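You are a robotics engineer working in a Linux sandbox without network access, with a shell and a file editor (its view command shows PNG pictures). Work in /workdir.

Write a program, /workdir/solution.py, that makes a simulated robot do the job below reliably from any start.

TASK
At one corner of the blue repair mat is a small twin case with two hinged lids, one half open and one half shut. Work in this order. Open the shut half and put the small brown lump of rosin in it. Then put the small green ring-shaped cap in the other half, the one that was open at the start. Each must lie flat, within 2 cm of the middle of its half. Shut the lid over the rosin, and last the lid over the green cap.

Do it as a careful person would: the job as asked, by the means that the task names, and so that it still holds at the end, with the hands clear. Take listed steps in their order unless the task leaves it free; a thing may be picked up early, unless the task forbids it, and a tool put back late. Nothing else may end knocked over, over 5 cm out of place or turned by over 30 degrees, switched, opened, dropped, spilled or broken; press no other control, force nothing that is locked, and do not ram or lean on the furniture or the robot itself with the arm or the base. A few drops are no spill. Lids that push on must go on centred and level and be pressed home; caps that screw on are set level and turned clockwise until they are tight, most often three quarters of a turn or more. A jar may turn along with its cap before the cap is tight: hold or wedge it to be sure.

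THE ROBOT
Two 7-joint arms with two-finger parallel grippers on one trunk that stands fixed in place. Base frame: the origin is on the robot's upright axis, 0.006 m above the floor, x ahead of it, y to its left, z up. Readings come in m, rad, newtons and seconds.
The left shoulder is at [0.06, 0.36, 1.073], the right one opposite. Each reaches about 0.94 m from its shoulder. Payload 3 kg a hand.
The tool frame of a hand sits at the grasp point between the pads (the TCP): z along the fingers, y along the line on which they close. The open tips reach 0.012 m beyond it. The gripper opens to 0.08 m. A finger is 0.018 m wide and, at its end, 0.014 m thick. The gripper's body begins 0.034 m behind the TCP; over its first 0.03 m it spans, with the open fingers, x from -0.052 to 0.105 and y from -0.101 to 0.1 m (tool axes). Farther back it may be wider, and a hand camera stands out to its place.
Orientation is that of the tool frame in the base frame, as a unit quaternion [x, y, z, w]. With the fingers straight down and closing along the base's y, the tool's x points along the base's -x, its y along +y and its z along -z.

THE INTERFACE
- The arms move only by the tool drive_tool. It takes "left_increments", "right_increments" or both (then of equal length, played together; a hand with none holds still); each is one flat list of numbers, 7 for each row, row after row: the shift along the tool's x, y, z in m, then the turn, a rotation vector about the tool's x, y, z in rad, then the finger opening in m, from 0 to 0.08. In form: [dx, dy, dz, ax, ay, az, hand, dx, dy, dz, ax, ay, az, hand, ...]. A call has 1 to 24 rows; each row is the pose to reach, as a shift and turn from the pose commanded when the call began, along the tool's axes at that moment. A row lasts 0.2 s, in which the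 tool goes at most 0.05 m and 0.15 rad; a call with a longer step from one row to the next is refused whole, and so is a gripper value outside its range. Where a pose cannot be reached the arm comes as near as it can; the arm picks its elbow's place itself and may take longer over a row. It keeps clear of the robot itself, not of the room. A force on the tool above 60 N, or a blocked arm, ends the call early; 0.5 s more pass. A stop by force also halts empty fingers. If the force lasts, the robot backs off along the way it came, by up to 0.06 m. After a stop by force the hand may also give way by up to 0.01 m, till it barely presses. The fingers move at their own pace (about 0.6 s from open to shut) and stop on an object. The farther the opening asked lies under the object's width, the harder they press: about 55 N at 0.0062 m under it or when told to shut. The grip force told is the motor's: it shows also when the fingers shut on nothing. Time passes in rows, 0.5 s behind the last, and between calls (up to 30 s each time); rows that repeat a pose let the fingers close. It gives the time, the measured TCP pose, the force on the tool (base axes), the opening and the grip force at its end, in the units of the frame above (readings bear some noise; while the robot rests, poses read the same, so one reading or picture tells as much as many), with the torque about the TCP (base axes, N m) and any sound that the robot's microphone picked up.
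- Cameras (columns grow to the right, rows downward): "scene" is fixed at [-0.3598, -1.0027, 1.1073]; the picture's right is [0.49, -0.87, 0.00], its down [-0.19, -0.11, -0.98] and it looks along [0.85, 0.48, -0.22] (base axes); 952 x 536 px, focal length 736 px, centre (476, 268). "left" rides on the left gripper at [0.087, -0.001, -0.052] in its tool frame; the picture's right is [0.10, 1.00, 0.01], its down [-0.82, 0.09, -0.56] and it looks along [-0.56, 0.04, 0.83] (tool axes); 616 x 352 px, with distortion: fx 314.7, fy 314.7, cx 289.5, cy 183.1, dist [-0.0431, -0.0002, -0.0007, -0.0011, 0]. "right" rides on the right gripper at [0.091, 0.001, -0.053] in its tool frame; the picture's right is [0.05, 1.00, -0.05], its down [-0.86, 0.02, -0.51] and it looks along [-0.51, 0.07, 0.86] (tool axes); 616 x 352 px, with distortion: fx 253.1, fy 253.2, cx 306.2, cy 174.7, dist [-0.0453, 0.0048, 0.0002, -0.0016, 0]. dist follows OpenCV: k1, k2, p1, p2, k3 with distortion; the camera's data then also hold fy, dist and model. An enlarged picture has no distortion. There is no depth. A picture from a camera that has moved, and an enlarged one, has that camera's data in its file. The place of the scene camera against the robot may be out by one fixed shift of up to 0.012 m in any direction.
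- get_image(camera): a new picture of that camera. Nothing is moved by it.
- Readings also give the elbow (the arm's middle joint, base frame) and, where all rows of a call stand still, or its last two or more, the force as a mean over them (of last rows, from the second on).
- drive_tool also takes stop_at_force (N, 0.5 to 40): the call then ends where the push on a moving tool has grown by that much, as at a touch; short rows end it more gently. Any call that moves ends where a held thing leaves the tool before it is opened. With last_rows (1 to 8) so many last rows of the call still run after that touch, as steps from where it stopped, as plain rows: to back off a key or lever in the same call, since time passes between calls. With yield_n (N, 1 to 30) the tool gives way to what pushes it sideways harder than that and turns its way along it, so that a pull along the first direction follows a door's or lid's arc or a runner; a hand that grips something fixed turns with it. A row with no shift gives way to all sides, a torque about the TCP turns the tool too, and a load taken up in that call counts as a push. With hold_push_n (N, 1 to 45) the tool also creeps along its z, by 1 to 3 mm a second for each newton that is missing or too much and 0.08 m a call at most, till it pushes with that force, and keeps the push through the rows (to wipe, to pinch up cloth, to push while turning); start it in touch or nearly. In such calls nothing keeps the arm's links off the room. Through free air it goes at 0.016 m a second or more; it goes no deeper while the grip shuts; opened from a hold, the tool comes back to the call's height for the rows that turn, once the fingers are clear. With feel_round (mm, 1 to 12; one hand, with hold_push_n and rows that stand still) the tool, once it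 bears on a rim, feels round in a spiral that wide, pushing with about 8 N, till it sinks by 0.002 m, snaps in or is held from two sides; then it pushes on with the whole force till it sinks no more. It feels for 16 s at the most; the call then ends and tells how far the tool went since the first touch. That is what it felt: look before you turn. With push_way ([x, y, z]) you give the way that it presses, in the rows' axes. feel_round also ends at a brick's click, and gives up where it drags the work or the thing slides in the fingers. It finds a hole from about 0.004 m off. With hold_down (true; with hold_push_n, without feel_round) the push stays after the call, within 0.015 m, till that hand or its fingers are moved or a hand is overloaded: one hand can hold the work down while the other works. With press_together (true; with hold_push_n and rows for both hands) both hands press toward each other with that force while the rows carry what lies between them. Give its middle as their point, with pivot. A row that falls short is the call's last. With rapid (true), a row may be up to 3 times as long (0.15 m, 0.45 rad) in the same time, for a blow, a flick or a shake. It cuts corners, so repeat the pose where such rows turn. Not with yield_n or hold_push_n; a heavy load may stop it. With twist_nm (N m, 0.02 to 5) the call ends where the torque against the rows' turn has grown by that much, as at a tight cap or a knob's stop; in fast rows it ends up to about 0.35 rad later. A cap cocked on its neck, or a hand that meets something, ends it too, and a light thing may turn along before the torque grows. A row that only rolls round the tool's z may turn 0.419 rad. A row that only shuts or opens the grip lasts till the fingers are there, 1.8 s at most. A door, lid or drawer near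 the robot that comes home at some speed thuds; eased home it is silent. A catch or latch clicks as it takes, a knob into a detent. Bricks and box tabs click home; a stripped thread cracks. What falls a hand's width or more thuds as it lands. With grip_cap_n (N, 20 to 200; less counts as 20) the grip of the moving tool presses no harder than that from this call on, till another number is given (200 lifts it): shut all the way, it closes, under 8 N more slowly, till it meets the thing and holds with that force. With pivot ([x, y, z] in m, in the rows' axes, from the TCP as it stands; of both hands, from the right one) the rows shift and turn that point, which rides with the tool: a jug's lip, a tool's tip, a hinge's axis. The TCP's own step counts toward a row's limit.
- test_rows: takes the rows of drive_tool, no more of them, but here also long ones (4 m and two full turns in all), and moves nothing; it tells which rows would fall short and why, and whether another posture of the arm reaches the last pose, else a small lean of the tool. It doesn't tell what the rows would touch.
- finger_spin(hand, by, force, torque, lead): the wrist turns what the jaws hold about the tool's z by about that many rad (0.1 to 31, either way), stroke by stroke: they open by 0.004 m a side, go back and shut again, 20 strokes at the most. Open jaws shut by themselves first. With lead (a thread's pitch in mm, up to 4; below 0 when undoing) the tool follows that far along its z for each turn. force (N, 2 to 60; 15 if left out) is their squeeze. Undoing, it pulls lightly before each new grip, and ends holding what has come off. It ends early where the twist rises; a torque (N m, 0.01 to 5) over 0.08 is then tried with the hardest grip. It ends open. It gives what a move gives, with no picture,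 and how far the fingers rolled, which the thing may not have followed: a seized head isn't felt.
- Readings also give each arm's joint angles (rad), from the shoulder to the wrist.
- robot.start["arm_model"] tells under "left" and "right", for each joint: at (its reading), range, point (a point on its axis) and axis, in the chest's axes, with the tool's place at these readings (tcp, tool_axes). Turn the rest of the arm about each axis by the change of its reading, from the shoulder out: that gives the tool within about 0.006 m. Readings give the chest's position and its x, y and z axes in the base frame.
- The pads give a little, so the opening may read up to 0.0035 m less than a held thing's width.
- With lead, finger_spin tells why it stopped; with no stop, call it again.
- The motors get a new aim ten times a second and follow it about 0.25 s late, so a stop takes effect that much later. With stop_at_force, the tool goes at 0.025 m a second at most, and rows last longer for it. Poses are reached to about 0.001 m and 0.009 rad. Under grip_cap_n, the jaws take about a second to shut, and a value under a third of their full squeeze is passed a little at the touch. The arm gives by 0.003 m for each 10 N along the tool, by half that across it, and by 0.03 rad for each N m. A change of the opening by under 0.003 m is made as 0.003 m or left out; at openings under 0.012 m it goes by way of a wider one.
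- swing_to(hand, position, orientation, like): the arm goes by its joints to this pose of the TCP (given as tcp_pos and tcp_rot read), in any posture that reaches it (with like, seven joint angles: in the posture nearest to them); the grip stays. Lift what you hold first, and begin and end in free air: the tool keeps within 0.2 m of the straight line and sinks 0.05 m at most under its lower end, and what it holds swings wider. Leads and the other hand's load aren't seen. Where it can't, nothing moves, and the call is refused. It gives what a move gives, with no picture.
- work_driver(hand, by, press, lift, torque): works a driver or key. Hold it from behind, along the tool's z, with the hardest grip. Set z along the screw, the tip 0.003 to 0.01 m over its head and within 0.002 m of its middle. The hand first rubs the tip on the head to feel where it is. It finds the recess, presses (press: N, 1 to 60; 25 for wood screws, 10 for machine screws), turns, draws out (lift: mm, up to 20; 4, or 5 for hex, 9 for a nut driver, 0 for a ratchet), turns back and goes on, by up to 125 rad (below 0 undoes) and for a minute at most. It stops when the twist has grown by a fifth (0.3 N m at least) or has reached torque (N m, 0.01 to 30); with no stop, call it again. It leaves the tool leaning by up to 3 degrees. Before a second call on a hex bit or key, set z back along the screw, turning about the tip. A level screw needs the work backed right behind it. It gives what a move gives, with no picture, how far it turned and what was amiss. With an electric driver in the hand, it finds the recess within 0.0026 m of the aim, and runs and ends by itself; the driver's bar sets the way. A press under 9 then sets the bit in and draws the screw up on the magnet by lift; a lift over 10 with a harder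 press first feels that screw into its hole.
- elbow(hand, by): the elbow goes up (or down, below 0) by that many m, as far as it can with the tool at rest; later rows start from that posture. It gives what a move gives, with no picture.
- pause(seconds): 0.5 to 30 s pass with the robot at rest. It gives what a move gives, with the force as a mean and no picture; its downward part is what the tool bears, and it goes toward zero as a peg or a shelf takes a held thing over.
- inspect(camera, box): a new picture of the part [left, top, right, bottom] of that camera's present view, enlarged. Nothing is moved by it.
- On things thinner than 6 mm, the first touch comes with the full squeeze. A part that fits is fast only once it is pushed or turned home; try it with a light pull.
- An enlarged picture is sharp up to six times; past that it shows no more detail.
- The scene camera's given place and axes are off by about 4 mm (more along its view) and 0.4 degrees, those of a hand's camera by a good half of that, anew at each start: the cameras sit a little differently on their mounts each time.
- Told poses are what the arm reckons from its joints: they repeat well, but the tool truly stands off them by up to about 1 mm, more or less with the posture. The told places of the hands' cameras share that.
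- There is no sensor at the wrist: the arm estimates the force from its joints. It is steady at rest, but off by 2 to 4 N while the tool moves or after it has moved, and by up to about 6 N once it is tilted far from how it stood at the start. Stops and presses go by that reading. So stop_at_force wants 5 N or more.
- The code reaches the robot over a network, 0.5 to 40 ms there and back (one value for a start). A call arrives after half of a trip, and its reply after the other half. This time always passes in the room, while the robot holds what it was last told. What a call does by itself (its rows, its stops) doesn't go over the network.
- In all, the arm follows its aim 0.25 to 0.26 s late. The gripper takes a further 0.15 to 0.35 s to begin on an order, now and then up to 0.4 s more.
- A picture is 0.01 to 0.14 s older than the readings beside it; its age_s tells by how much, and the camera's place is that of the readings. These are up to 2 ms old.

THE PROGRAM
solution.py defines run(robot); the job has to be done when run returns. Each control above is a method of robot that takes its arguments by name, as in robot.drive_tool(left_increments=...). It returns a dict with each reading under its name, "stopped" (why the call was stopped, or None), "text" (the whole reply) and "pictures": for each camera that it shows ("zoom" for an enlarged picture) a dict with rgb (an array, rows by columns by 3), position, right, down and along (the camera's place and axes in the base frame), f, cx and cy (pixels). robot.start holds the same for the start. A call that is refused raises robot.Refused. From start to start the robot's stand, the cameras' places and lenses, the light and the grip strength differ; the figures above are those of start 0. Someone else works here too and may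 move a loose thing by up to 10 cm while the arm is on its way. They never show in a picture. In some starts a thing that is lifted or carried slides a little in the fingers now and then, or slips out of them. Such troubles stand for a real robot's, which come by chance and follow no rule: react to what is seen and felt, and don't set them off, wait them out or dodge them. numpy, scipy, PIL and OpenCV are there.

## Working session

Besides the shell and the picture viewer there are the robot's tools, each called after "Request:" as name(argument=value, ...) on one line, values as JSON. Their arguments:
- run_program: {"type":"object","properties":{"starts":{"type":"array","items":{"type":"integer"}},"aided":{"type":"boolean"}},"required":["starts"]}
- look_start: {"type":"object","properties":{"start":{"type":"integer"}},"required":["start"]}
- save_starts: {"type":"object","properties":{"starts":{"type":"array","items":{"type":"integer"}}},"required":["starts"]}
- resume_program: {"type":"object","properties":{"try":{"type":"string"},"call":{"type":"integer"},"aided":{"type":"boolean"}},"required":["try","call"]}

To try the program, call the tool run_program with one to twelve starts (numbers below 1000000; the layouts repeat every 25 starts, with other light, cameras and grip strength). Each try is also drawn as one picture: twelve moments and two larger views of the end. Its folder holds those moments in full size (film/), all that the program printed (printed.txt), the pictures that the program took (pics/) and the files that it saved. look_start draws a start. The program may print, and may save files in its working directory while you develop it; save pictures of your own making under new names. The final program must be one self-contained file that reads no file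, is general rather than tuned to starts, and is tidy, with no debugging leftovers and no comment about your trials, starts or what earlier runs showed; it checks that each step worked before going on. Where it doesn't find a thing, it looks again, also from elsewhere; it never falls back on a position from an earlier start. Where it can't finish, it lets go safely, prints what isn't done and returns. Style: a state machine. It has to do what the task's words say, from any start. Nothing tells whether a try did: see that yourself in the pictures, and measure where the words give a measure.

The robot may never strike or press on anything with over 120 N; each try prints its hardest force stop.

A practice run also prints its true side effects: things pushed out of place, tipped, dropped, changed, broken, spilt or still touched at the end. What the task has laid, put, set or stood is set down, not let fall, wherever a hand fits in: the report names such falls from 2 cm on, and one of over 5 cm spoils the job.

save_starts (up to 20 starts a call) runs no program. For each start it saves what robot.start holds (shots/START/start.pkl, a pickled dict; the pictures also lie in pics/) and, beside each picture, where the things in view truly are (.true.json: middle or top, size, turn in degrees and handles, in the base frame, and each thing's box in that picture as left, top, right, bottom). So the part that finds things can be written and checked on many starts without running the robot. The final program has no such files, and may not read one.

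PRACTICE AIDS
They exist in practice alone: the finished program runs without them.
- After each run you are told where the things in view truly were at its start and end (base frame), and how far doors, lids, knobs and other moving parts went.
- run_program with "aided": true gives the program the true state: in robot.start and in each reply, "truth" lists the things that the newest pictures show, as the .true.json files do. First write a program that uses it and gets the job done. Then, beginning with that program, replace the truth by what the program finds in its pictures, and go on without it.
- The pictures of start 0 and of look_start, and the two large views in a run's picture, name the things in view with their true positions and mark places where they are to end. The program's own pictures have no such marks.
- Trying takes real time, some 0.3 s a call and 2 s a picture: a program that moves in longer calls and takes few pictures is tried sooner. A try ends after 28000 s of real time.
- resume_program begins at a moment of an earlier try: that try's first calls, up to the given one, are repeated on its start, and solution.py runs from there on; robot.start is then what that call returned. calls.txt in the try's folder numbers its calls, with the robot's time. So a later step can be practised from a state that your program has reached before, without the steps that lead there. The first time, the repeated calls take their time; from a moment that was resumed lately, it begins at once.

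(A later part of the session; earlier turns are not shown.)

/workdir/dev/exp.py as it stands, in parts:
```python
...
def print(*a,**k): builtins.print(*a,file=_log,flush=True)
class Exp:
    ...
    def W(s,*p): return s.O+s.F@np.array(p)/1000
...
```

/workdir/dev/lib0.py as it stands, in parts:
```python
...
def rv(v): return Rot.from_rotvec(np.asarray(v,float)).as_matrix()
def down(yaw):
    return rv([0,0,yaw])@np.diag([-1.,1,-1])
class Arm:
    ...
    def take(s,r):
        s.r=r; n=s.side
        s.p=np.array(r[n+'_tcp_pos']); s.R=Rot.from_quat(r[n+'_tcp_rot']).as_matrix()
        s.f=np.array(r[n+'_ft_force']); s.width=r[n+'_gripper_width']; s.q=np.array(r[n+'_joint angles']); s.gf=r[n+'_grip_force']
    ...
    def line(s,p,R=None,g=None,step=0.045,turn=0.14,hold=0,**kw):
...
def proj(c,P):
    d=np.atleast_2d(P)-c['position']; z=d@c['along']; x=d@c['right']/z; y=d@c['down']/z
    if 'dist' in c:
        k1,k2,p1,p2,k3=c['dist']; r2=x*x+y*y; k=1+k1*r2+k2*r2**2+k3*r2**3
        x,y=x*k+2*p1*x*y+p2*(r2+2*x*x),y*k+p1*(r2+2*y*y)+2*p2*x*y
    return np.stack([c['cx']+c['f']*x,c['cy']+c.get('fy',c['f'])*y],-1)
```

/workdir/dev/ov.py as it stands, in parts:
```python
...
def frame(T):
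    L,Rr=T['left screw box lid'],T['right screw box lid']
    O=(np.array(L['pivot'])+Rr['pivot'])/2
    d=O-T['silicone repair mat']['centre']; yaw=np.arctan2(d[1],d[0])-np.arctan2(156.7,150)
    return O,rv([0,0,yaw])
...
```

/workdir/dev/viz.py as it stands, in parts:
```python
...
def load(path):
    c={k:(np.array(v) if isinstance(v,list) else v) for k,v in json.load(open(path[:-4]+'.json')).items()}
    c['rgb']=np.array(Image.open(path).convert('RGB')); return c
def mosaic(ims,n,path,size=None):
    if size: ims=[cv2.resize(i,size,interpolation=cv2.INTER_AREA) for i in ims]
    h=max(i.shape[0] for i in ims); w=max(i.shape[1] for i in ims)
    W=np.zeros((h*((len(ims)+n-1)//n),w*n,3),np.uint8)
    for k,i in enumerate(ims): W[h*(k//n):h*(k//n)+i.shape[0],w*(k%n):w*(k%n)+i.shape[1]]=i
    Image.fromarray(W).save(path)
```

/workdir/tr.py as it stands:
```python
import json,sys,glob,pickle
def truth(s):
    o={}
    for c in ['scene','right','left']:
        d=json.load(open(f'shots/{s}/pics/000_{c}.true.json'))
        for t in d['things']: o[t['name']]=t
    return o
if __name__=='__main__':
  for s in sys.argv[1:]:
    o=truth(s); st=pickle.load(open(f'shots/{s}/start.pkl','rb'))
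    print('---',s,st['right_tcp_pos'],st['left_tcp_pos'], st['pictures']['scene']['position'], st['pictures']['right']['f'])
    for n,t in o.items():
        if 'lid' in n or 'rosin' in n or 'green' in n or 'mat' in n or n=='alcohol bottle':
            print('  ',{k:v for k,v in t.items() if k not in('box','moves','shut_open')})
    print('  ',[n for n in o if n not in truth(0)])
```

View /workdir/m1.png

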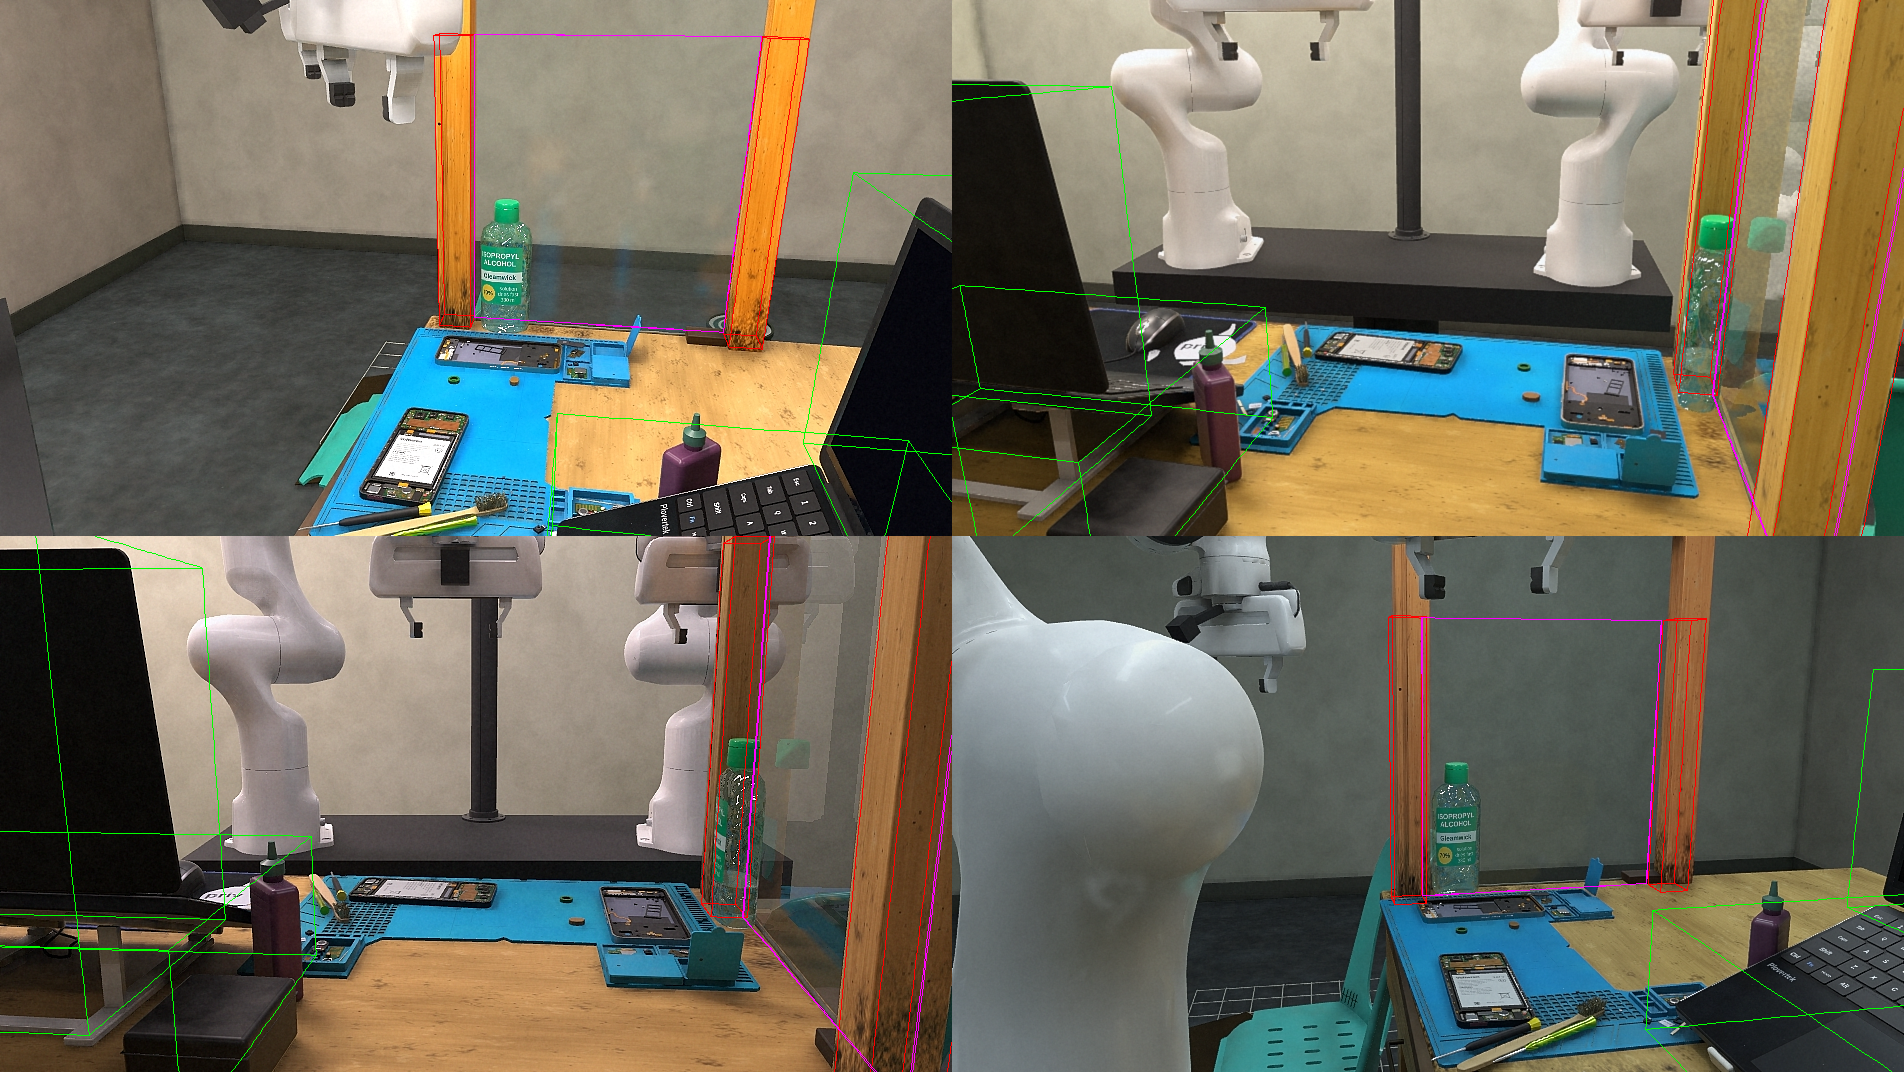

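View /workdir/runs/006_start1/film.png

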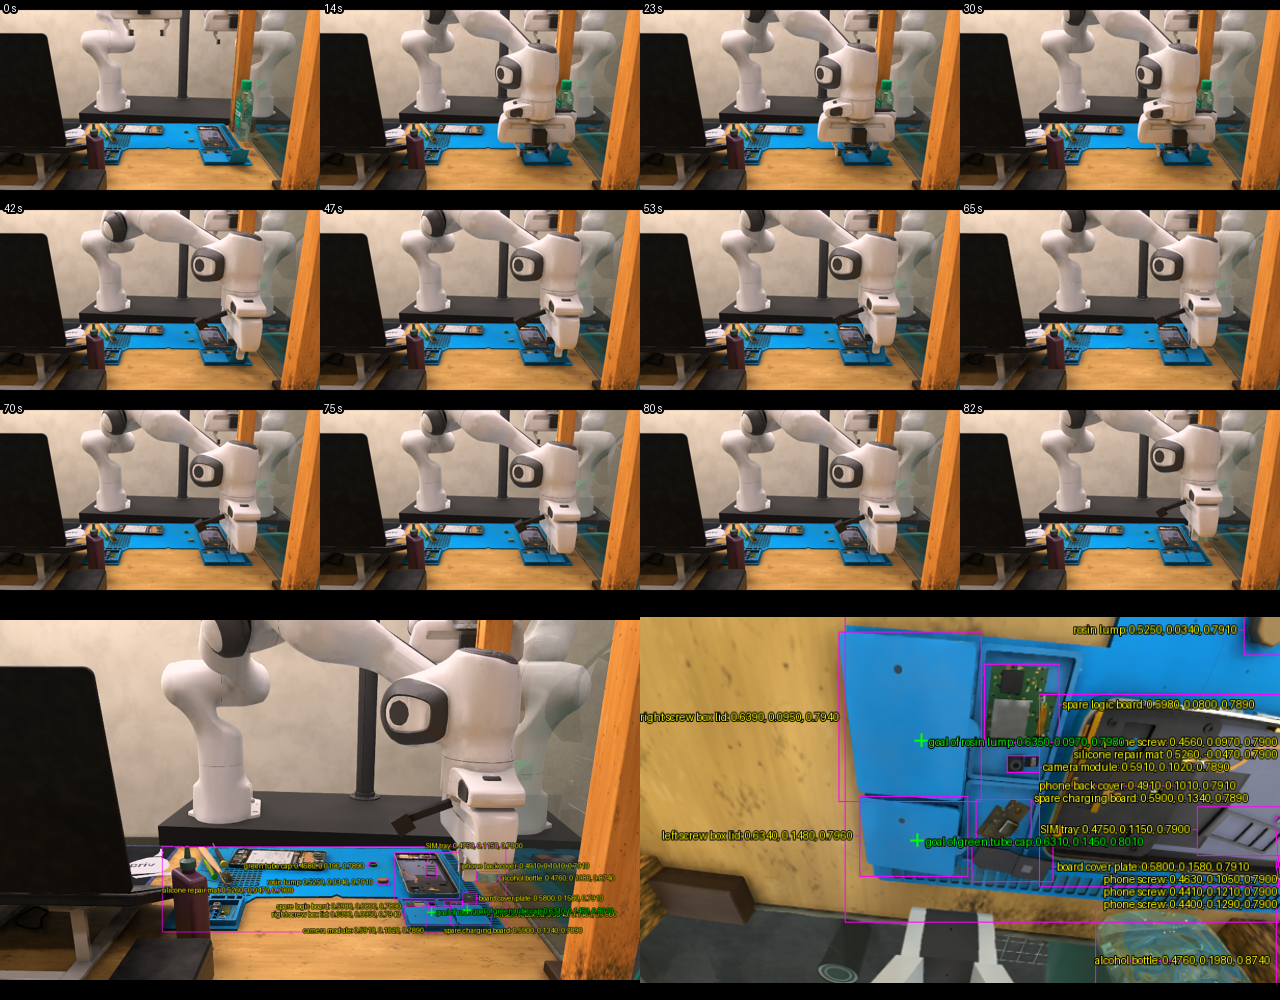

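```bash
cd /workdir; cat > dev/e7.py <<'E'
def run(robot):
    e=Exp(robot,'left'); a=e.a; W=e.W; R0=down(e.yaw); tr=[]
    def go(p,yaw,roll=0,pitch=0,pic=False):
        R=e.F@rv(np.radians([roll,-pitch,0]))@down(np.radians(yaw))
        q0,p0,R0=a.q,a.cp,a.cR
        a.line(W(*p),R); tr.append((q0,p0,R0,a.cp,a.cR,a.q,a.p,a.R)); print(p,yaw,a.q,(a.p-a.cp)*1000)
        if pic:
            c=robot.get_image(camera='scene')['pictures']['scene']; c2=robot.get_image(camera='right')['pictures']['right']; e.log.append((c,c2,a.q))
    go((-350,-80,300),0)
    go((-200,-120,200),0)
    go((-60,-120,30),0,pic=True)
    go((-60,-120,30),90,pic=True)
    go((-40,-100,30),90,15,pic=True)
    go((-200,-100,30),90)
    go((-200,-100,30),0)
    go((-60,-120,30),0)
    for by in (-0.02,-0.02):
        r=robot.elbow(hand='left',by=by); a.take(r); print('elbow',a.q,r['left_elbow'],r['stopped'])
    go((-60,-120,32),0,pic=True)
    go((-200,-100,30),0)
    go((-60,-120,30),0)
    r=robot.test_rows(left_increments=[-0.3,0,0,0,0,0,0.08]); print(r)
    pickle.dump((e.O,e.F,e.log,tr,robot.start['arm_model']),open('log.pkl','wb'))
E
cat dev/lib0.py dev/exp.py dev/e7.py > solution.py
```

```text
(no output)
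```

Request:
run_program(starts=[4], aided=true)

```text
start 4: the program ran to its end; ended at 23 s after 23 calls; force stops 0; side effects: none; picture: runs/009_start4/film.png
truly, at the start (base frame, m): right screw box lid middle [0.776, 0.307, 0.794], turned to -0.0 degrees (shut 0.0, open 110.0); rosin lump middle [0.654, 0.265, 0.79], turned -94.0 degrees; silicone repair mat middle [0.644, 0.184, 0.789], turned -93.0 degrees; green tube cap middle [0.58, 0.256, 0.789], turned -108.0 degrees; left screw box lid middle [0.807, 0.36, 0.817], turned to 101.8 degrees (shut 0.0, open 110.0); nozzle cap middle [0.819, 0.001, 0.901], turned -142.0 degrees; alcohol bottle cap middle [0.624, 0.435, 0.963], turned -16.0 degrees; laptop's Ctrl key middle [0.811, -0.044, 0.857], slid to -0.0 (shut 0.0, open 0.002); green screwdriver middle [0.582, -0.023, 0.791], turned -159.0 degrees; laptop's Fn key middle [0.81, -0.065, 0.857], slid to -0.0 (shut 0.0, open 0.002); bamboo toothbrush middle [0.578, -0.012, 0.794], turned 24.0 degrees; laptop's Home key middle [0.808, -0.086, 0.857], slid to -0.0 (shut 0.0, open 0.002); laptop's Shift key middle [0.83, -0.06, 0.865], slid to -0.0 (shut 0.0, open 0.002); yellow-capped screwdriver middle [0.531, -0.012, 0.791], turned -162.0 degrees; laptop's Alt key middle [0.807, -0.108, 0.857], slid to -0.0 (shut 0.0, open 0.002); front camera module middle [0.692, -0.003, 0.789], turned -44.0 degrees
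truly, at the end (base frame, m): right screw box lid middle [0.776, 0.307, 0.794], turned to -0.0 degrees (shut 0.0, open 110.0); rosin lump middle [0.654, 0.265, 0.79], turned -94.0 degrees; silicone repair mat middle [0.644, 0.184, 0.789], turned -93.0 degrees; green tube cap middle [0.58, 0.256, 0.789], turned -108.0 degrees; left screw box lid middle [0.807, 0.36, 0.817], turned to 101.8 degrees (shut 0.0, open 110.0); spare logic board middle [0.733, 0.299, 0.788], turned -91.0 degrees; camera module middle [0.729, 0.322, 0.789], turned 96.0 degrees; spare charging board middle [0.734, 0.354, 0.789], turned -116.0 degrees; phone back cover middle [0.63, 0.336, 0.791], turned -93.0 degrees; left desk drawer middle [0.679, 0.149, 0.686], slid to 0.0 (shut 0.0, open 0.31); board cover plate middle [0.727, 0.378, 0.791], turned -100.0 degrees; SIM tray middle [0.617, 0.352, 0.789], turned -105.0 degrees; antenna board middle [0.739, 0.03, 0.789], turned -1.0 degrees; solder wire coil middle [0.765, 0.028, 0.789], turned -94.0 degrees; vibration motor board middle [0.735, 0.016, 0.793], turned -3.0 degrees; opened phone middle [0.561, 0.098, 0.792], turned -97.0 degrees
truly, parts that move: right screw box lid turns from 0 (shut) to 110 (open) degrees: -0 at the start, -0 to -0 on the way, -0 at the end; left screw box lid turns from 0 (shut) to 110 (open) degrees: 101.8 at the start, 101.8 to 101.8 on the way, 101.8 at the end; laptop's Ctrl key slides from 0 (shut) to 2 (open) mm: -0 at the start, -0 to -0 on the way, -0 at the end; laptop's Fn key slides from 0 (shut) to 2 (open) mm: -0 at the start, -0 to -0 on the way, -0 at the end; laptop's Home key slides from 0 (shut) to 2 (open) mm: -0 at the start, -0 to -0 on the way, -0 at the end; laptop's Shift key slides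 from 0 (shut) to 2 (open) mm: -0 at the start, -0 to -0 on the way, -0 at the end; laptop's Alt key slides from 0 (shut) to 2 (open) mm: -0 at the start, -0 to -0 on the way, -0 at the end; left desk drawer slides from 0 (shut) to 310 (open) mm: 0 at the start, 0 to 0 on the way, 0 at the end
```

```bash
cd /workdir; cat runs/009*/out.txt | cut -c1-600
```

```text
(-350, -80, 300) 0 [ 0.021 -0.485  0.187  2.491  0.093  1.131  0.103] [ 0.4583 -0.178  -0.1   ]
(-200, -120, 200) 0 [ 0.012  0.103  0.241  2.152 -0.031  0.887  0.225] [-0.057   1.0628  0.3   ]
(-60, -120, 30) 0 [ 0.068  0.754  0.164  1.623 -0.159  0.778  0.257] [-0.4823  0.754   0.1   ]
(-60, -120, 30) 90 [ 0.328  0.75  -0.14   1.625  0.14   0.773  1.648] [-0.0823  1.054   0.4   ]
(-40, -100, 30) 90 [ 0.459  0.848 -0.293  1.485 -0.049  0.883  1.81 ] [0.0439 0.9777 0.4   ]
(-200, -100, 30) 90 [ 0.386  0.428 -0.162  2.215  0.14   0.51   1.635] [1.0442 0.0877 0.1   ]
(-200, -100, 30) 0 [ 0.052  0.428  0.152  2.213 -0.131  0.515  0.257] [ 0.6442  0.0877 -0.    ]
(-60, -120, 30) 0 [ 0.096  0.759  0.133  1.611 -0.131  0.787  0.237] [ 0.7177  0.254  -1.    ]
elbow [-0.236  0.846  0.536  1.59  -0.532  0.859  0.461] [0.346, 0.385, 1.229] None
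elbow [-0.382  0.934  0.735  1.573 -0.738  0.934  0.56 ] [0.3501, 0.4171, 1.2121] None
(-60, -120, 32) 0 [-0.384  0.93   0.735  1.574 -0.735  0.937  0.559] [ 0.8177  0.554  -0.7   ]
(-200, -100, 30) 0 [-0.646  0.637  0.834  2.162 -0.78   0.681  0.691] [ 0.9442 -0.1123 -0.8   ]
(-60, -120, 30) 0 [-0.389  0.942  0.745  1.567 -0.745  0.946  0.562] [ 0.7177  0.754  -0.6   ]
{'stopped': None, 'text': 'left hand would fall short: row 1 (row 1: the arm is stretched; short by 0.184 m and 0.0 rad; no clear posture reaches the last pose from here)', 'left hand would fall short': 'row 1 (row 1: the arm is stretched; short by 0.184 m and 0.0 rad; no clear posture reaches the last pose from here)', 'truth': [{'name': 'right screw box lid', 'centre': [0.776, 0.307, 0.794], 'handles': [[0.75, 0.309, 0.794]], 'moves': 'turns', 'axis': [0.05, 1.0, 0.0], 'pivot': [0.8, 0.306, 0.794], 'now': -0.0, 'shut_open': [0.0, 110.0]}, {'name': 'rosin lump', 'centre': [0.654, 0.265, 0.79]
```

```bash
cd /workdir; mkdir -p src; cat > src/a_head.py <<'E'
"""Puts the rosin and the green cap into the twin case on the repair mat and shuts both lids.

Places on the bench are given in the case frame: its origin lies on the hinge line between
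the two halves, at the height of the case's rim; x runs from the lids' tabs to their hinges,
y along the hinges towards the narrow half, z up. All lengths are in metres.
"""
import itertools

import cv2
import numpy as np
from scipy.optimize import least_squares, minimize
from scipy.spatial.transform import Rotation

MM = 0.001
UP = np.array([0.0, 0.0, 1.0])


def mm(*values):
    return np.array(values, float) * MM


def unit(v):
    return np.asarray(v, float) / np.linalg.norm(v)


def turn(rotvec):
    return cv2.Rodrigues(np.asarray(rotvec, float))[0]


def rotvec_of(matrix):
    return Rotation.from_matrix(matrix).as_rotvec()

E
cat > dev/k1.py <<'E'
import sys; sys.path+=['/workdir','/workdir/dev']
from viz import *
exec(open('/workdir/src/a_head.py').read())
class Chain:
    def __init__(s,m,chest):
        s.q0=np.array(m['at']); s.pt=np.array(m['point'])+chest; s.ax=np.array([unit(a) for a in m['axis']]); s.tcp=np.array(m['tcp'])+chest; s.R0=Rot.from_matrix(np.array(m['tool_axes']).T).as_matrix()
    def fk(s,q):
        R=np.eye(3); t=np.zeros(3); P=[];A=[]
        for p,a,d in zip(s.pt,s.ax,q-s.q0):
            pw=R@p+t; P.append(pw); A.append(R@a); R=R@turn(a*d); t=pw-R@p
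        return R@s.tcp+t,R@s.R0,np.array(P),np.array(A)
    def J(s,q):
        p,R,P,A=s.fk(q); return np.vstack([np.cross(A,p-P).T,A.T])
    def ik(s,q,p,R):
        for i in range(6):
            p1,R1,_,_=s.fk(q); q=q+np.linalg.pinv(s.J(q))@np.r_[p-p1,rotvec_of(R@R1.T)]
        return q
if __name__=='__main__':
  O,F,log,tr,m=pickle.load(open('/workdir/runs/009_start4/log.pkl','rb'))
  ch=Chain(m['left'],np.array([0,0,1.073]))
  for q0,p0,R0,p1,R1,q1,p,R in tr:
    q=q0; w=rotvec_of(R0.T@R1)
    for k in np.linspace(0,1,21)[1:]: q=ch.ik(q,p0+(p1-p0)*k,R0@turn(w*k))
    print((q-q1).round(3),((ch.fk(q1)[0]-p)*1000).round(1))
  ims=[]
  for c,c2,q in log:
    im=c['rgb'].copy(); p,R,P,A=ch.fk(q)
    cv2.polylines(im,[proj(c,np.vstack([P,p])).astype(np.int32)],False,(255,0,0),1)
    for j in (3,5):
        for k in (-.15,-.1,-.05,0,.05,.1,.15):
            cv2.circle(im,tuple(proj(c,P[j]+A[j]*k)[0].astype(int).tolist()),3,(0,255,0) if k>0 else (255,0,255),-1)
    ims.append(im[:,250:])
  mosaic(ims,2,'/workdir/m1.png')
  # stiffness
  D=pickle.load(open('/workdir/runs/008_start1/data.pkl','rb'))
  m=pickle.load(open('/workdir/shots/1/start.pkl','rb'))['arm_model']; ch=Chain(m['right'],np.array([0,0,1.073]))
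  J=ch.J(D[3][4]); print(D[3][4])
  for kx in (400,750):
    K=np.diag([40,30,50,25,35,25,10.])+J.T@np.diag([kx]*3+[15]*3)@J
    C=J@np.linalg.inv(K)@J.T; print(np.linalg.inv(C)@[0,0,0.0217,0,0,0],np.diag(C))
E
python3 dev/k1.py
```

```text
[-0.001 -0.003  0.     0.002  0.003  0.    -0.008] [ 0.3  0.2 -0.1]
[-0.002  0.002  0.003 -0.002 -0.002  0.002 -0.001] [ 0.2 -0.5  0.4]
[-0.003  0.002  0.004 -0.003 -0.005  0.001 -0.002] [ 0.  -0.3  0.1]
[-0.006  0.003  0.01  -0.004 -0.013  0.003  0.009] [0.3 0.7 0.7]
[-0.     0.002  0.001 -0.004 -0.     0.005  0.   ] [-0.1 -0.2 -0.2]
[-0.003 -0.003  0.004  0.004 -0.006 -0.004  0.007] [-0.3  0.1 -0.4]
[ 0.027 -0.005 -0.025  0.007  0.023 -0.011 -0.017] [ 0.1  0.7 -0.5]
[-0.006 -0.006  0.006  0.01  -0.004 -0.01   0.002] [-0.1 -0.3  0.1]
[-0.004 -0.003  0.004  0.008 -0.002 -0.007  0.001] [0.1 0.7 0.2]
[ 0.013 -0.015 -0.016  0.01   0.017 -0.018 -0.013] [0.6 0.5 0.7]
[-0.008 -0.003  0.007  0.013 -0.01  -0.012  0.006] [ 0.2  0.1 -0.1]
[ 0.55   0.873  0.145  1.471 -0.08   0.77   0.592]
[-2.9174 -2.5742 12.2419 -0.0104  0.3231  0.0257] [0.0016 0.0018 0.002  0.0155 0.016  0.0424]
[-2.9174 -2.5742 19.8369 -0.0104  0.3231  0.0257] [0.001  0.0011 0.0011 0.0142 0.0143 0.0421]
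```

View /workdir/m1.png

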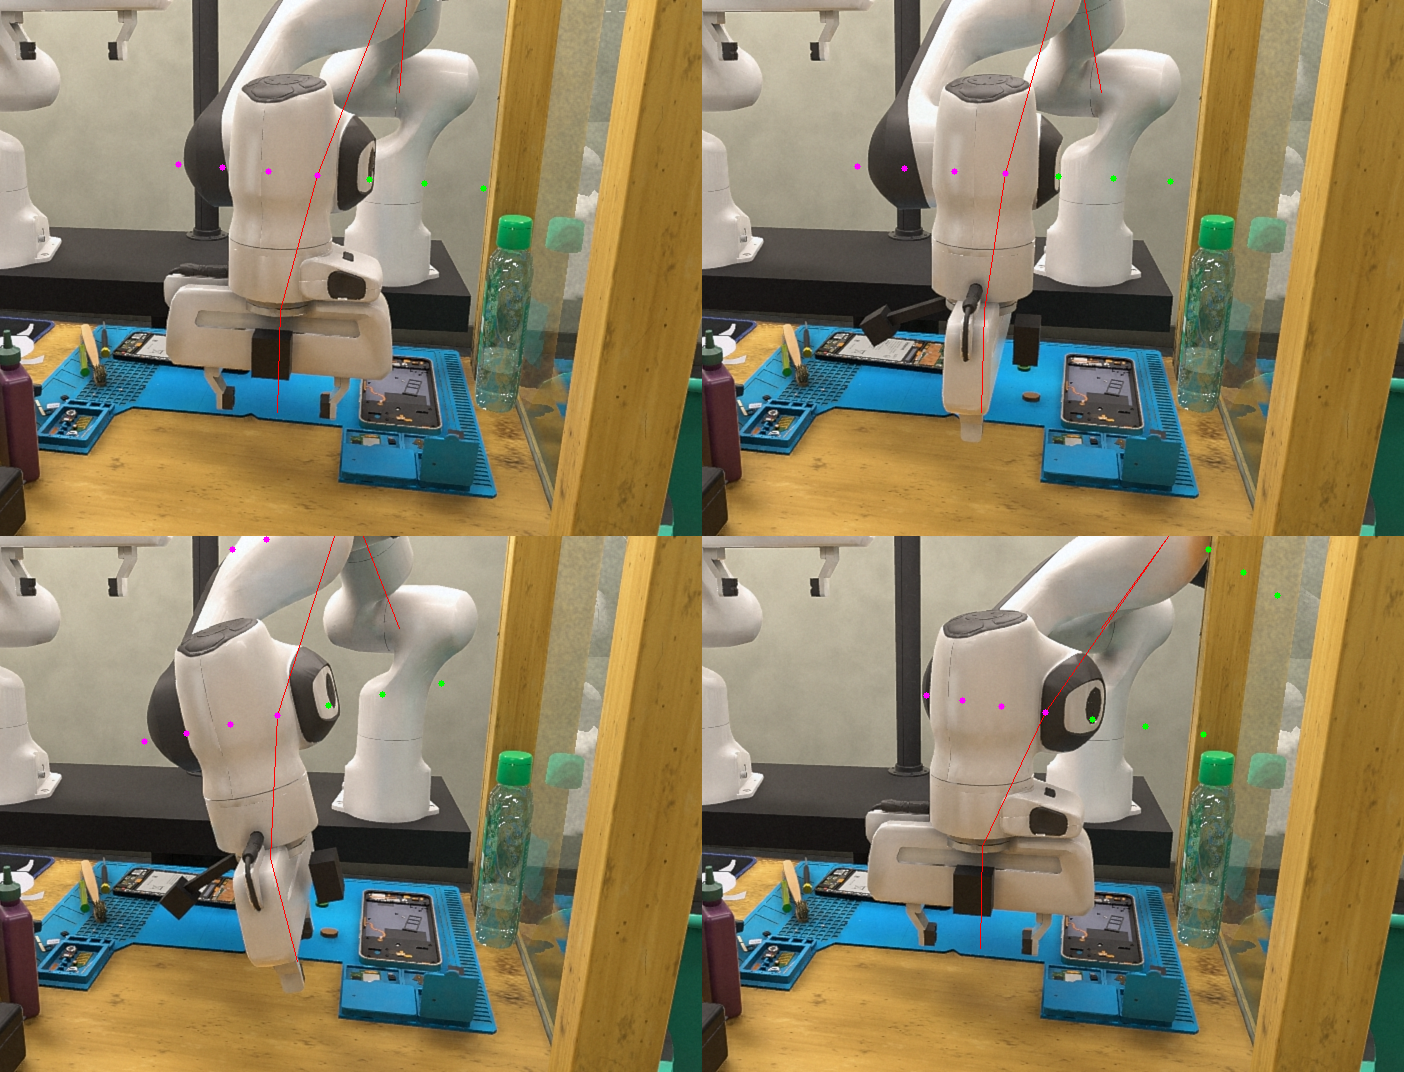

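```bash
cd /workdir; cat > dev/k2.py <<'E'
from k1 import *
m=pickle.load(open('/workdir/shots/1/start.pkl','rb'))['arm_model']; ch=Chain(m['right'],np.array([0,0,1.073]))
O,F,_=pickle.load(open('/workdir/runs/007_start1/log.pkl','rb'))
q=ch.ik(np.array([0.431,0.911,0.333,1.346,-0.33,0.935,-0.833]),O+F@mm(-40,25,14),F@down(np.pi/2))
B=np.kron(np.eye(2),F.T)
for K in ([600,600,600,600,250,150,50],[400,400,400,400,100,100,50],[300,300,300,300,80,50,20]):
    J=B@ch.J(q); C=J@np.diag(1/np.array(K,float))@J.T
    print(K,np.linalg.solve(C[:3,:3],[0.001,-0.0004,0.0217]),np.linalg.solve(C,[0.001,-.0004,0.0217,0,0,0]),np.diag(C)*1000, C[:,2]*1000)
E
cd dev; python3 k2.py; cd ..
cat > src/b_vision.py <<'E'

# ---------------------------------------------------------------- the shapes of the work

TABLE_Z, FLOOR_Z, TRAY_Z, RIM_Z, LID_Z = mm(-10.3, -7.0, -3.2, 0.0, 2.0)
LID_LENGTH = 46.3 * MM
WIDE_HALF = mm(-58.0, 4.0)
NARROW_HALF = mm(5.5, 48.5)
MAT_OUTLINE = mm([0, 68], [-300, 68], [-300, -382], [0, -382], [0, -283], [-80, -283],
                 [-94, -271], [-94, -60], [0, -60])
TRAYS = (mm(-83, -48, -59.5, -8), mm(-83, -48, -7, 42))
WALL = 2.0 * MM


class Frame:
    """A level frame, given in the robot's base frame."""

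    def __init__(self, x, y, z, yaw):
        self.origin = np.array([x, y, z])
        self.yaw = yaw
        self.axes = turn(UP * yaw)

    def to_base(self, points):
        return self.origin + np.asarray(points) @ self.axes.T

    def from_base(self, points):
        return (np.asarray(points) - self.origin) @ self.axes

    def moved(self, x, y, z, yaw=0.0):
        return Frame(*self.to_base([x, y, z]), self.yaw + yaw)


# ---------------------------------------------------------------- seeing

class View:
    """A picture with its camera. Pixel coordinates count from the first pixel's middle."""

    def __init__(self, picture):
        self.rgb = np.ascontiguousarray(picture["rgb"], dtype=np.uint8)
        self.position = np.array(picture["position"], float)
        self.axes = np.array([picture["right"], picture["down"], picture["along"]], float).T
        self.focal = np.array([picture["f"], picture.get("fy", picture["f"])], float)
        self.centre = np.array([picture["cx"], picture["cy"]], float) - 0.5
        self.lens = np.array(picture.get("dist", np.zeros(5)), float)
        self.size = np.array(self.rgb.shape[1::-1])

    def remounted(self, mount):
        """The same view with the camera shifted and turned on its bracket."""
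        view = copy.copy(self)
        view.position = self.position + self.axes @ mount[:3]
        view.axes = self.axes @ turn(mount[3:])
        return view

    def project(self, points):
        """Pixels of points in the base frame, and whether the picture covers them."""
        local = (points - self.position) @ self.axes
        depth = np.maximum(local[..., 2], 0.01)
        x, y = local[..., 0] / depth, local[..., 1] / depth
        k1, k2, p1, p2, k3 = self.lens
        r2 = np.minimum(x * x + y * y, 4.0)
        gain = 1 + r2 * (k1 + r2 * (k2 + r2 * k3))
        bent = np.stack([x * gain + 2 * p1 * x * y + p2 * (r2 + 2 * x * x),
                         y * gain + 2 * p2 * x * y + p1 * (r2 + 2 * y * y)], -1)
        pixels = bent * self.focal + self.centre
        covered = (depth > 0.01) & (r2 < 4.0) & np.all((pixels >= 0) & (pixels <= self.size - 1), -1)
        return pixels, covered

    def sample(self, image, points):
        """Values of an image of this view at a two-dimensional array of points."""
        pixels, covered = self.project(points)
        return sample(image, pixels), covered


def sample(image, pixels):
    grid = np.clip(pixels, -1e4, 1e4).astype(np.float32)
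    return cv2.remap(image, grid, None, cv2.INTER_LINEAR, borderMode=cv2.BORDER_REPLICATE)


def level_grid(xs, ys, z):
    x, y = np.meshgrid(xs, ys, indexing="ij")
    return np.stack([x, y, np.full_like(x, z)], -1)


def is_blue(rgb):
    hue, saturation, value = cv2.split(cv2.cvtColor(rgb, cv2.COLOR_RGB2HSV))
    return (hue > 88) & (hue < 115) & (saturation > 120) & (value > 45)


def mat_template(step):
    """Points on and round the mat, weighted +1 where it is blue and -1 where it is not."""
    low, high = MAT_OUTLINE.min(0) - 0.05, MAT_OUTLINE.max(0) + 0.05
    points = level_grid(np.arange(low[0], high[0], step), np.arange(low[1], high[1], step), FLOOR_Z)
    outline = MAT_OUTLINE.astype(np.float32)
    inside = [cv2.pointPolygonTest(outline, (float(x), float(y)), True) for x, y, _ in points.reshape(-1, 3)]
    return points, np.clip(np.reshape(inside, points.shape[:2]) / step * 2, -1, 1).astype(np.float32)


def find_mat(views):
    """The case frame, to about a centimetre, from the mat's blue outline; None if it is not seen."""
    masks = [cv2.GaussianBlur(is_blue(view.rgb).astype(np.float32), (0, 0), 1.5) - 0.35 for view in views]
    step, half = 0.012, 110
    points, weights = mat_template(step)
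    span = np.arange(-half, half) * step
    guesses = []
    for z in np.arange(0.6, 0.96, 0.03):
        plan = sum(np.multiply(*view.sample(mask, level_grid(span, span, z))) for view, mask in zip(views, masks))
        for degrees in range(-180, 180, 6):
            turned = cv2.warpAffine(plan, cv2.getRotationMatrix2D((half, half), -degrees, 1), plan.shape)
            _, score, _, (column, row) = cv2.minMaxLoc(cv2.matchTemplate(turned, weights, cv2.TM_CCORR))
            yaw = np.radians(degrees)
            origin = turn(UP * yaw) @ (np.array([span[row], span[column], z]) - points[0, 0])
            guesses.append((score, np.append(origin, yaw)))
    points, weights = mat_template(0.004)

    def samples(pose):
        return [view.sample(mask, Frame(*pose).to_base(points)) for view, mask in zip(views, masks)]

    def misfit(pose):
        return -sum(float(np.sum(blue * covered * weights)) for blue, covered in samples(pose))

    fits = []
    for _, pose in sorted(guesses, key=lambda guess: -guess[0])[:3]:
        simplex = pose + np.vstack([np.zeros(4), np.diag([0.012, 0.012, 0.012, 0.04])])
        fits.append(minimize(misfit, pose, method="Nelder-Mead",
                             options={"initial_simplex": simplex, "xatol": 3e-4, "fatol": 1.0}))
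    pose = min(fits, key=lambda fit: fit.fun).x
    on = np.concatenate([blue[covered & (weights > 0)] > 0 for blue, covered in samples(pose)])
    off = np.concatenate([blue[covered & (weights < 0)] > 0 for blue, covered in samples(pose)])
    if on.sum() < 0.4 * np.sum(weights > 0) or off.sum() > 0.15 * on.sum():
        return None
    return Frame(*pose)

E
sed -i 's/^import itertools/import copy\nimport itertools/' src/a_head.py
cat > dev/t1.py <<'E'
import sys,time; sys.path+=['/workdir','/workdir/dev']
import pickle, ov
from tr import truth
exec(open('src/a_head.py').read()+open('src/b_vision.py').read())
for s in list(range(15))+[25,26,31,56]:
    O,F=ov.frame(truth(s)); P=pickle.load(open(f'shots/{s}/start.pkl','rb'))['pictures']
    t=time.process_time(); V=[View(p) for p in P.values()]; f=find_mat(V)
    pts,w=mat_template(0.004); hs=[]
    for v in V:
        im,c=v.sample(cv2.cvtColor(v.rgb,cv2.COLOR_RGB2HSV),O+level_grid(np.linspace(-.25,-.11,9),np.linspace(-.15,-.1,9),-.007)@F.T)
        if c.any(): hs.append(np.median(im[c],0).astype(int).tolist())
    print(s,None if f is None else (((f.origin-O)@F*1000).round(1),round(np.degrees(rotvec_of(f.axes@F.T)[2]),1)),round(time.process_time()-t,1),hs)
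E
python3 dev/t1.py
```

```text
[600, 600, 600, 600, 250, 150, 50] [-39.5771 -30.4602  44.3864] [-96.1306 -76.851   52.9776  12.1634 -11.2245   0.2   ] [ 1.0099  1.2845  1.2829  6.4313  7.2916 23.6105] [ 0.571   0.4151  1.2829  1.4683 -2.0207 -0.0676]
[400, 400, 400, 400, 100, 100, 50] [-26.2461 -20.3214  29.5339] [-64.2456 -51.168   35.1195   7.7679  -7.8912   0.2196] [ 1.5427  1.9539  1.9243 10.9549 12.2792 26.766 ] [ 0.8565  0.6227  1.9243  2.2024 -3.0309 -0.1014]
[300, 300, 300, 300, 80, 50, 20] [-15.6216 -11.9649  19.8061] [-50.0698 -39.71    25.5515   6.6316  -6.8352   0.0838] [ 2.1921  2.7442  2.6174 17.7097 19.3836 58.74  ] [ 1.2273  0.9167  2.6174  3.3543 -4.4537 -0.1352]
0 None 1.3 [[99, 246, 230], [98, 223, 187]]
1 (array([-5.1,  1.7,  5.9]), np.float64(-0.6)) 1.6 [[101, 236, 237], [101, 239, 226], [99, 231, 254]]
2 (array([-1.7,  1.1, -2. ]), np.float64(-0.2)) 1.5 [[98, 239, 254], [101, 218, 254], [99, 232, 189]]
3 (array([-8.6, -2. ,  9.8]), np.float64(-0.5)) 1.7 [[97, 223, 254]]
4 (array([-7.8, -0.3,  8.1]), np.float64(-0.2)) 1.5 [[99, 224, 240], [98, 229, 240], [100, 227, 251]]
5 (array([-5.4,  3.7, 10.9]), np.float64(-0.1)) 1.7 [[101, 237, 220], [97, 218, 223], [96, 243, 236]]
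6 (array([-3.6,  3.1,  0.6]), np.float64(0.1)) 1.7 [[98, 219, 196], [93, 200, 172], [99, 216, 193]]
7 (array([-2.8,  0.9,  9.5]), np.float64(0.1)) 1.3 [[98, 236, 207], [98, 231, 201], [95, 248, 194]]
8 (array([-5.7,  1.7,  6.3]), np.float64(-0.1)) 1.3 [[101, 230, 254], [100, 203, 217], [100, 221, 221]]
9 (array([-2.3, -0.2,  8.3]), np.float64(0.2)) 1.4 [[101, 206, 170], [100, 210, 213], [97, 217, 198]]
10 (array([-8. ,  2.9, 10.4]), np.float64(-0.2)) 1.5 [[98, 200, 192], [95, 225, 185], [96, 220, 178]]
11 (array([-2.7, -0.9, -0. ]), np.float64(-0.4)) 1.3 [[99, 232, 187], [99, 229, 169], [97, 237, 191]]
12 (array([-10.7,   0.5,   7.7]), np.float64(0.0)) 1.3 [[100, 219, 182], [95, 208, 177], [100, 237, 215]]
13 (array([-4.4,  7.1, 12.2]), np.float64(-0.3)) 1.4 [[97, 218, 191], [100, 219, 221], [100, 234, 202]]
14 (array([-2.2, -5.3,  1.6]), np.float64(-0.4)) 1.6 [[99, 235, 182], [96, 202, 177], [99, 232, 216]]
25 None 1.6 [[99, 238, 219], [101, 224, 216]]
26 (array([-1.6,  2.3,  3.5]), np.float64(0.2)) 1.5 [[98, 222, 235], [98, 223, 211], [97, 237, 236]]
31 (array([-5.9,  3. ,  8.5]), np.float64(-0.3)) 1.6 [[99, 229, 255], [98, 205, 235], [99, 223, 255]]
56 (array([-3.8,  3. ,  4.5]), np.float64(-0.1)) 1.6 [[99, 238, 202], [101, 222, 212], [99, 224, 198]]
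```

```bash
cd /workdir; cat > dev/t2.py <<'E'
import sys,time; sys.path+=['/workdir','/workdir/dev']
import pickle, ov, viz
from tr import truth
src=open('src/a_head.py').read()+open('src/b_vision.py').read()
src=src.replace("    if on.sum() < 0.4","    print([(f.fun,f.x) for f in fits],sorted(guesses,key=lambda g:-g[0])[:6],misfit(np.r_[O,rotvec_of(F)[2]]),on.sum(),off.sum(),np.sum(weights>0))\n    if on.sum() < 0.4")
exec(src)
ims=[]
for s in [0,25]:
    O,F=ov.frame(truth(s)); P=pickle.load(open(f'shots/{s}/start.pkl','rb'))['pictures']
    V=[View(p) for p in P.values()]; print(O,rotvec_of(F)); f=find_mat(V)
    for v in V:
        im=v.rgb.copy(); im[is_blue(im)]=(255,0,0); ims.append(im)
viz.mosaic(ims,3,'m1.png',(400,228))
E
python3 dev/t2.py
```

```text
[ 0.4995 -0.778   0.785 ] [ 0.     0.    -1.454]
[(np.float64(-5526.994415283203), array([ 0.2349, -0.4878,  0.714 ,  2.0784])), (np.float64(-5525.558624267578), array([ 0.2359, -0.4876,  0.714 ,  2.071 ])), (np.float64(-5526.920349121094), array([ 0.2345, -0.488 ,  0.7139,  2.0697]))] [(613.1497802734375, array([ 0.217 , -0.4959,  0.727 ,  2.0944])), (612.0668334960938, array([ 0.2139, -0.4805,  0.727 ,  1.9897])), (600.8773193359375, array([ 0.2646, -0.4823,  0.697 ,  2.0944])), (599.3194580078125, array([ 0.2236, -0.4552,  0.727 ,  1.885 ])), (597.2062377929688, array([ 0.2094, -0.5128,  0.727 ,  2.1991])), (593.6687622070312, array([ 0.2721, -0.497 ,  0.697 ,  2.1991]))] -4809.985204696655 7686 1838 7062
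[ 0.4995 -0.778   0.785 ] [ 0.     0.    -1.454]
[(np.float64(-5469.2119140625), array([ 0.161 , -0.4373,  0.7857,  1.9505])), (np.float64(-5472.700744628906), array([ 0.1609, -0.4361,  0.7885,  1.9174])), (np.float64(-5466.817779541016), array([ 0.1611, -0.4403,  0.787 ,  1.937 ]))] [(618.6419677734375, array([ 0.1567, -0.4404,  0.787 ,  1.9897])), (617.621337890625, array([ 0.1631, -0.4244,  0.787 ,  1.885 ])), (614.0105590820312, array([ 0.1663, -0.456 ,  0.787 ,  2.0944])), (602.7666015625, array([ 0.1645, -0.4714,  0.787 ,  2.1991])), (593.1964111328125, array([ 0.1623, -0.4174,  0.787 ,  1.7802])), (590.9906005859375, array([ 0.504 , -0.782 ,  0.787 , -1.5708]))] -4628.34228515625 7130 1466 7062
```

View /workdir/m1.png

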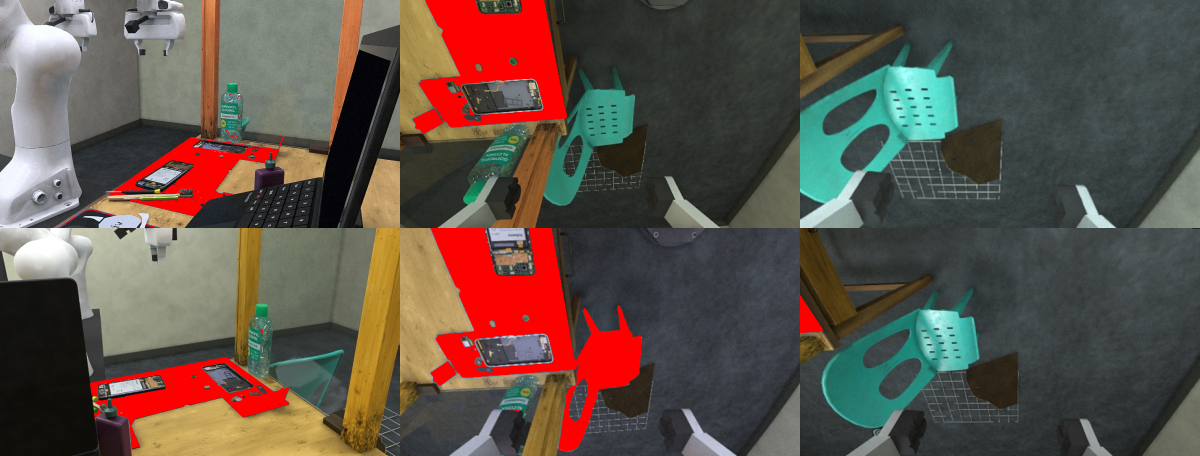

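```bash
cd /workdir; python3 - <<'E'
s=open('src/b_vision.py').read()
i=s.index('def is_blue')
s=s[:i]+'''def is_blue(rgb):
    hue, saturation, value = cv2.split(cv2.cvtColor(rgb, cv2.COLOR_RGB2HSV))
    return (hue > 89) & (hue < 115) & (saturation > 160) & (value > 45)


def is_wood(rgb):
    hue, saturation, value = cv2.split(cv2.cvtColor(rgb, cv2.COLOR_RGB2HSV))
    return (hue > 6) & (hue < 34) & (saturation > 60) & (value > 70)


def mat_template(step):
    """Points on and round the mat, and for each how much it belongs to the mat (0 to 1)."""
    low, high = MAT_OUTLINE.min(0) - 0.06, MAT_OUTLINE.max(0) + 0.06
    points = level_grid(np.arange(low[0], high[0], step), np.arange(low[1], high[1], step), FLOOR_Z)
    outline = MAT_OUTLINE.astype(np.float32)
    depth = [cv2.pointPolygonTest(outline, (float(x), float(y)), True) for x, y, _ in points.reshape(-1, 3)]
    return points, np.clip(np.reshape(depth, points.shape[:2]) / step + 0.5, 0, 1).astype(np.float32)


def mat_evidence(rgb):
    """Per pixel, the evidence for 'on the mat' and for 'beside it'. Clutter tells little."""
    blue, wood = is_blue(rgb), is_wood(rgb)
    evidence = np.stack([1.2 * blue - 0.8 * wood - 0.2, 0.3 * wood - 1.0 * blue], -1)
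    return cv2.GaussianBlur(evidence.astype(np.float32), (0, 0), 1.5)


def find_mat(views):
    """The case frame, to about a centimetre, from the mat's outline; None if it is not seen."""
    layers = [(view, mat_evidence(view.rgb)) for view in views]

    def evidence_at(points):
        samples = [view.sample(evidence, points) for view, evidence in layers]
        return sum(values * covered[..., None] for values, covered in samples)

    step, half = 0.012, 110
    points, inside = mat_template(step)
    weights = np.stack([inside, 1 - inside], -1)
    span = np.arange(-half, half) * step
    guesses = []
    for z in np.arange(0.6, 0.96, 0.025):
        plan = evidence_at(level_grid(span, span, z))
        for degrees in range(-180, 180, 6):
            turned = cv2.warpAffine(plan, cv2.getRotationMatrix2D((half, half), -degrees, 1), plan.shape[:2])
            _, score, _, (column, row) = cv2.minMaxLoc(cv2.matchTemplate(turned, weights, cv2.TM_CCORR))
            yaw = np.radians(degrees)
            origin = turn(UP * yaw) @ (np.array([span[row], span[column], z]) - points[0, 0])
            guesses.append((score, np.append(origin, yaw)))
    points, inside = mat_template(0.004)
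    weights = np.stack([inside, 1 - inside], -1)

    def misfit(pose):
        return -float(np.sum(evidence_at(Frame(*pose).to_base(points)) * weights))

    fits = []
    for _, pose in sorted(guesses, key=lambda guess: -guess[0])[:3]:
        simplex = pose + np.vstack([np.zeros(4), np.diag([0.012, 0.012, 0.012, 0.04])])
        fits.append(minimize(misfit, pose, method="Nelder-Mead",
                             options={"initial_simplex": simplex, "xatol": 3e-4, "fatol": 1.0}))
    best = min(fits, key=lambda fit: fit.fun)
    return Frame(*best.x) if -best.fun > 0.3 * inside.sum() else None

'''
open('src/b_vision.py','w').write(s)
E
sed -i "s/^exec(open('src\/a_head.py').read()+open('src\/b_vision.py').read())/exec(open('src\/a_head.py').read()+open('src\/b_vision.py').read().replace('    return Frame(*best.x)','    print(round(-best.fun\/inside.sum(),2),end=\" \");return Frame(*best.x)'))/; s/,hs)$/)/" dev/t1.py; python3 dev/t1.py
```

```text
0.86 0 (array([-4.7, -6.5, 13.1]), np.float64(-0.0)) 4.2
1.69 1 (array([-5.8,  1.6,  4.2]), np.float64(-0.5)) 4.5
1.57 2 (array([-0.1,  1.8, -4.4]), np.float64(-0.3)) 4.5
0.95 3 (array([-8.3, -1. ,  9. ]), np.float64(0.1)) 4.2
1.8 4 (array([-7.3, -0.5,  6.6]), np.float64(-0.2)) 4.4
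1.34 5 (array([-5.3,  3.6,  8.6]), np.float64(-0.1)) 4.6
1.46 6 (array([-3.1,  3.3, -0.9]), np.float64(0.2)) 4.4
1.75 7 (array([-2.6,  0.1,  7.7]), np.float64(-0.1)) 4.0
1.55 8 (array([-5.3,  1.8,  4.6]), np.float64(-0.0)) 4.0
1.43 9 (array([-1.7, -0.4,  6.7]), np.float64(0.0)) 4.3
1.53 10 (array([-7.5,  1.9,  8.4]), np.float64(-0.2)) 4.2
1.73 11 (array([-2. , -1.9, -0.8]), np.float64(-0.4)) 4.1
1.55 12 (array([-10.8,  -0.4,   6.1]), np.float64(0.2)) 3.5
1.43 13 (array([-5.3,  6.7,  9.7]), np.float64(-0.2)) 4.0
1.48 14 (array([-3.3, -4.2,  0.2]), np.float64(0.1)) 4.5
0.89 25 (array([-9.7,  0.2,  9.6]), np.float64(0.2)) 4.5
1.46 26 (array([-1.1,  1.5,  2.5]), np.float64(0.0)) 4.1
1.65 31 (array([-6.3,  3. ,  7. ]), np.float64(-0.4)) 4.2
1.67 56 (array([-3.5,  2.8,  3.3]), np.float64(-0.1)) 4.4
```

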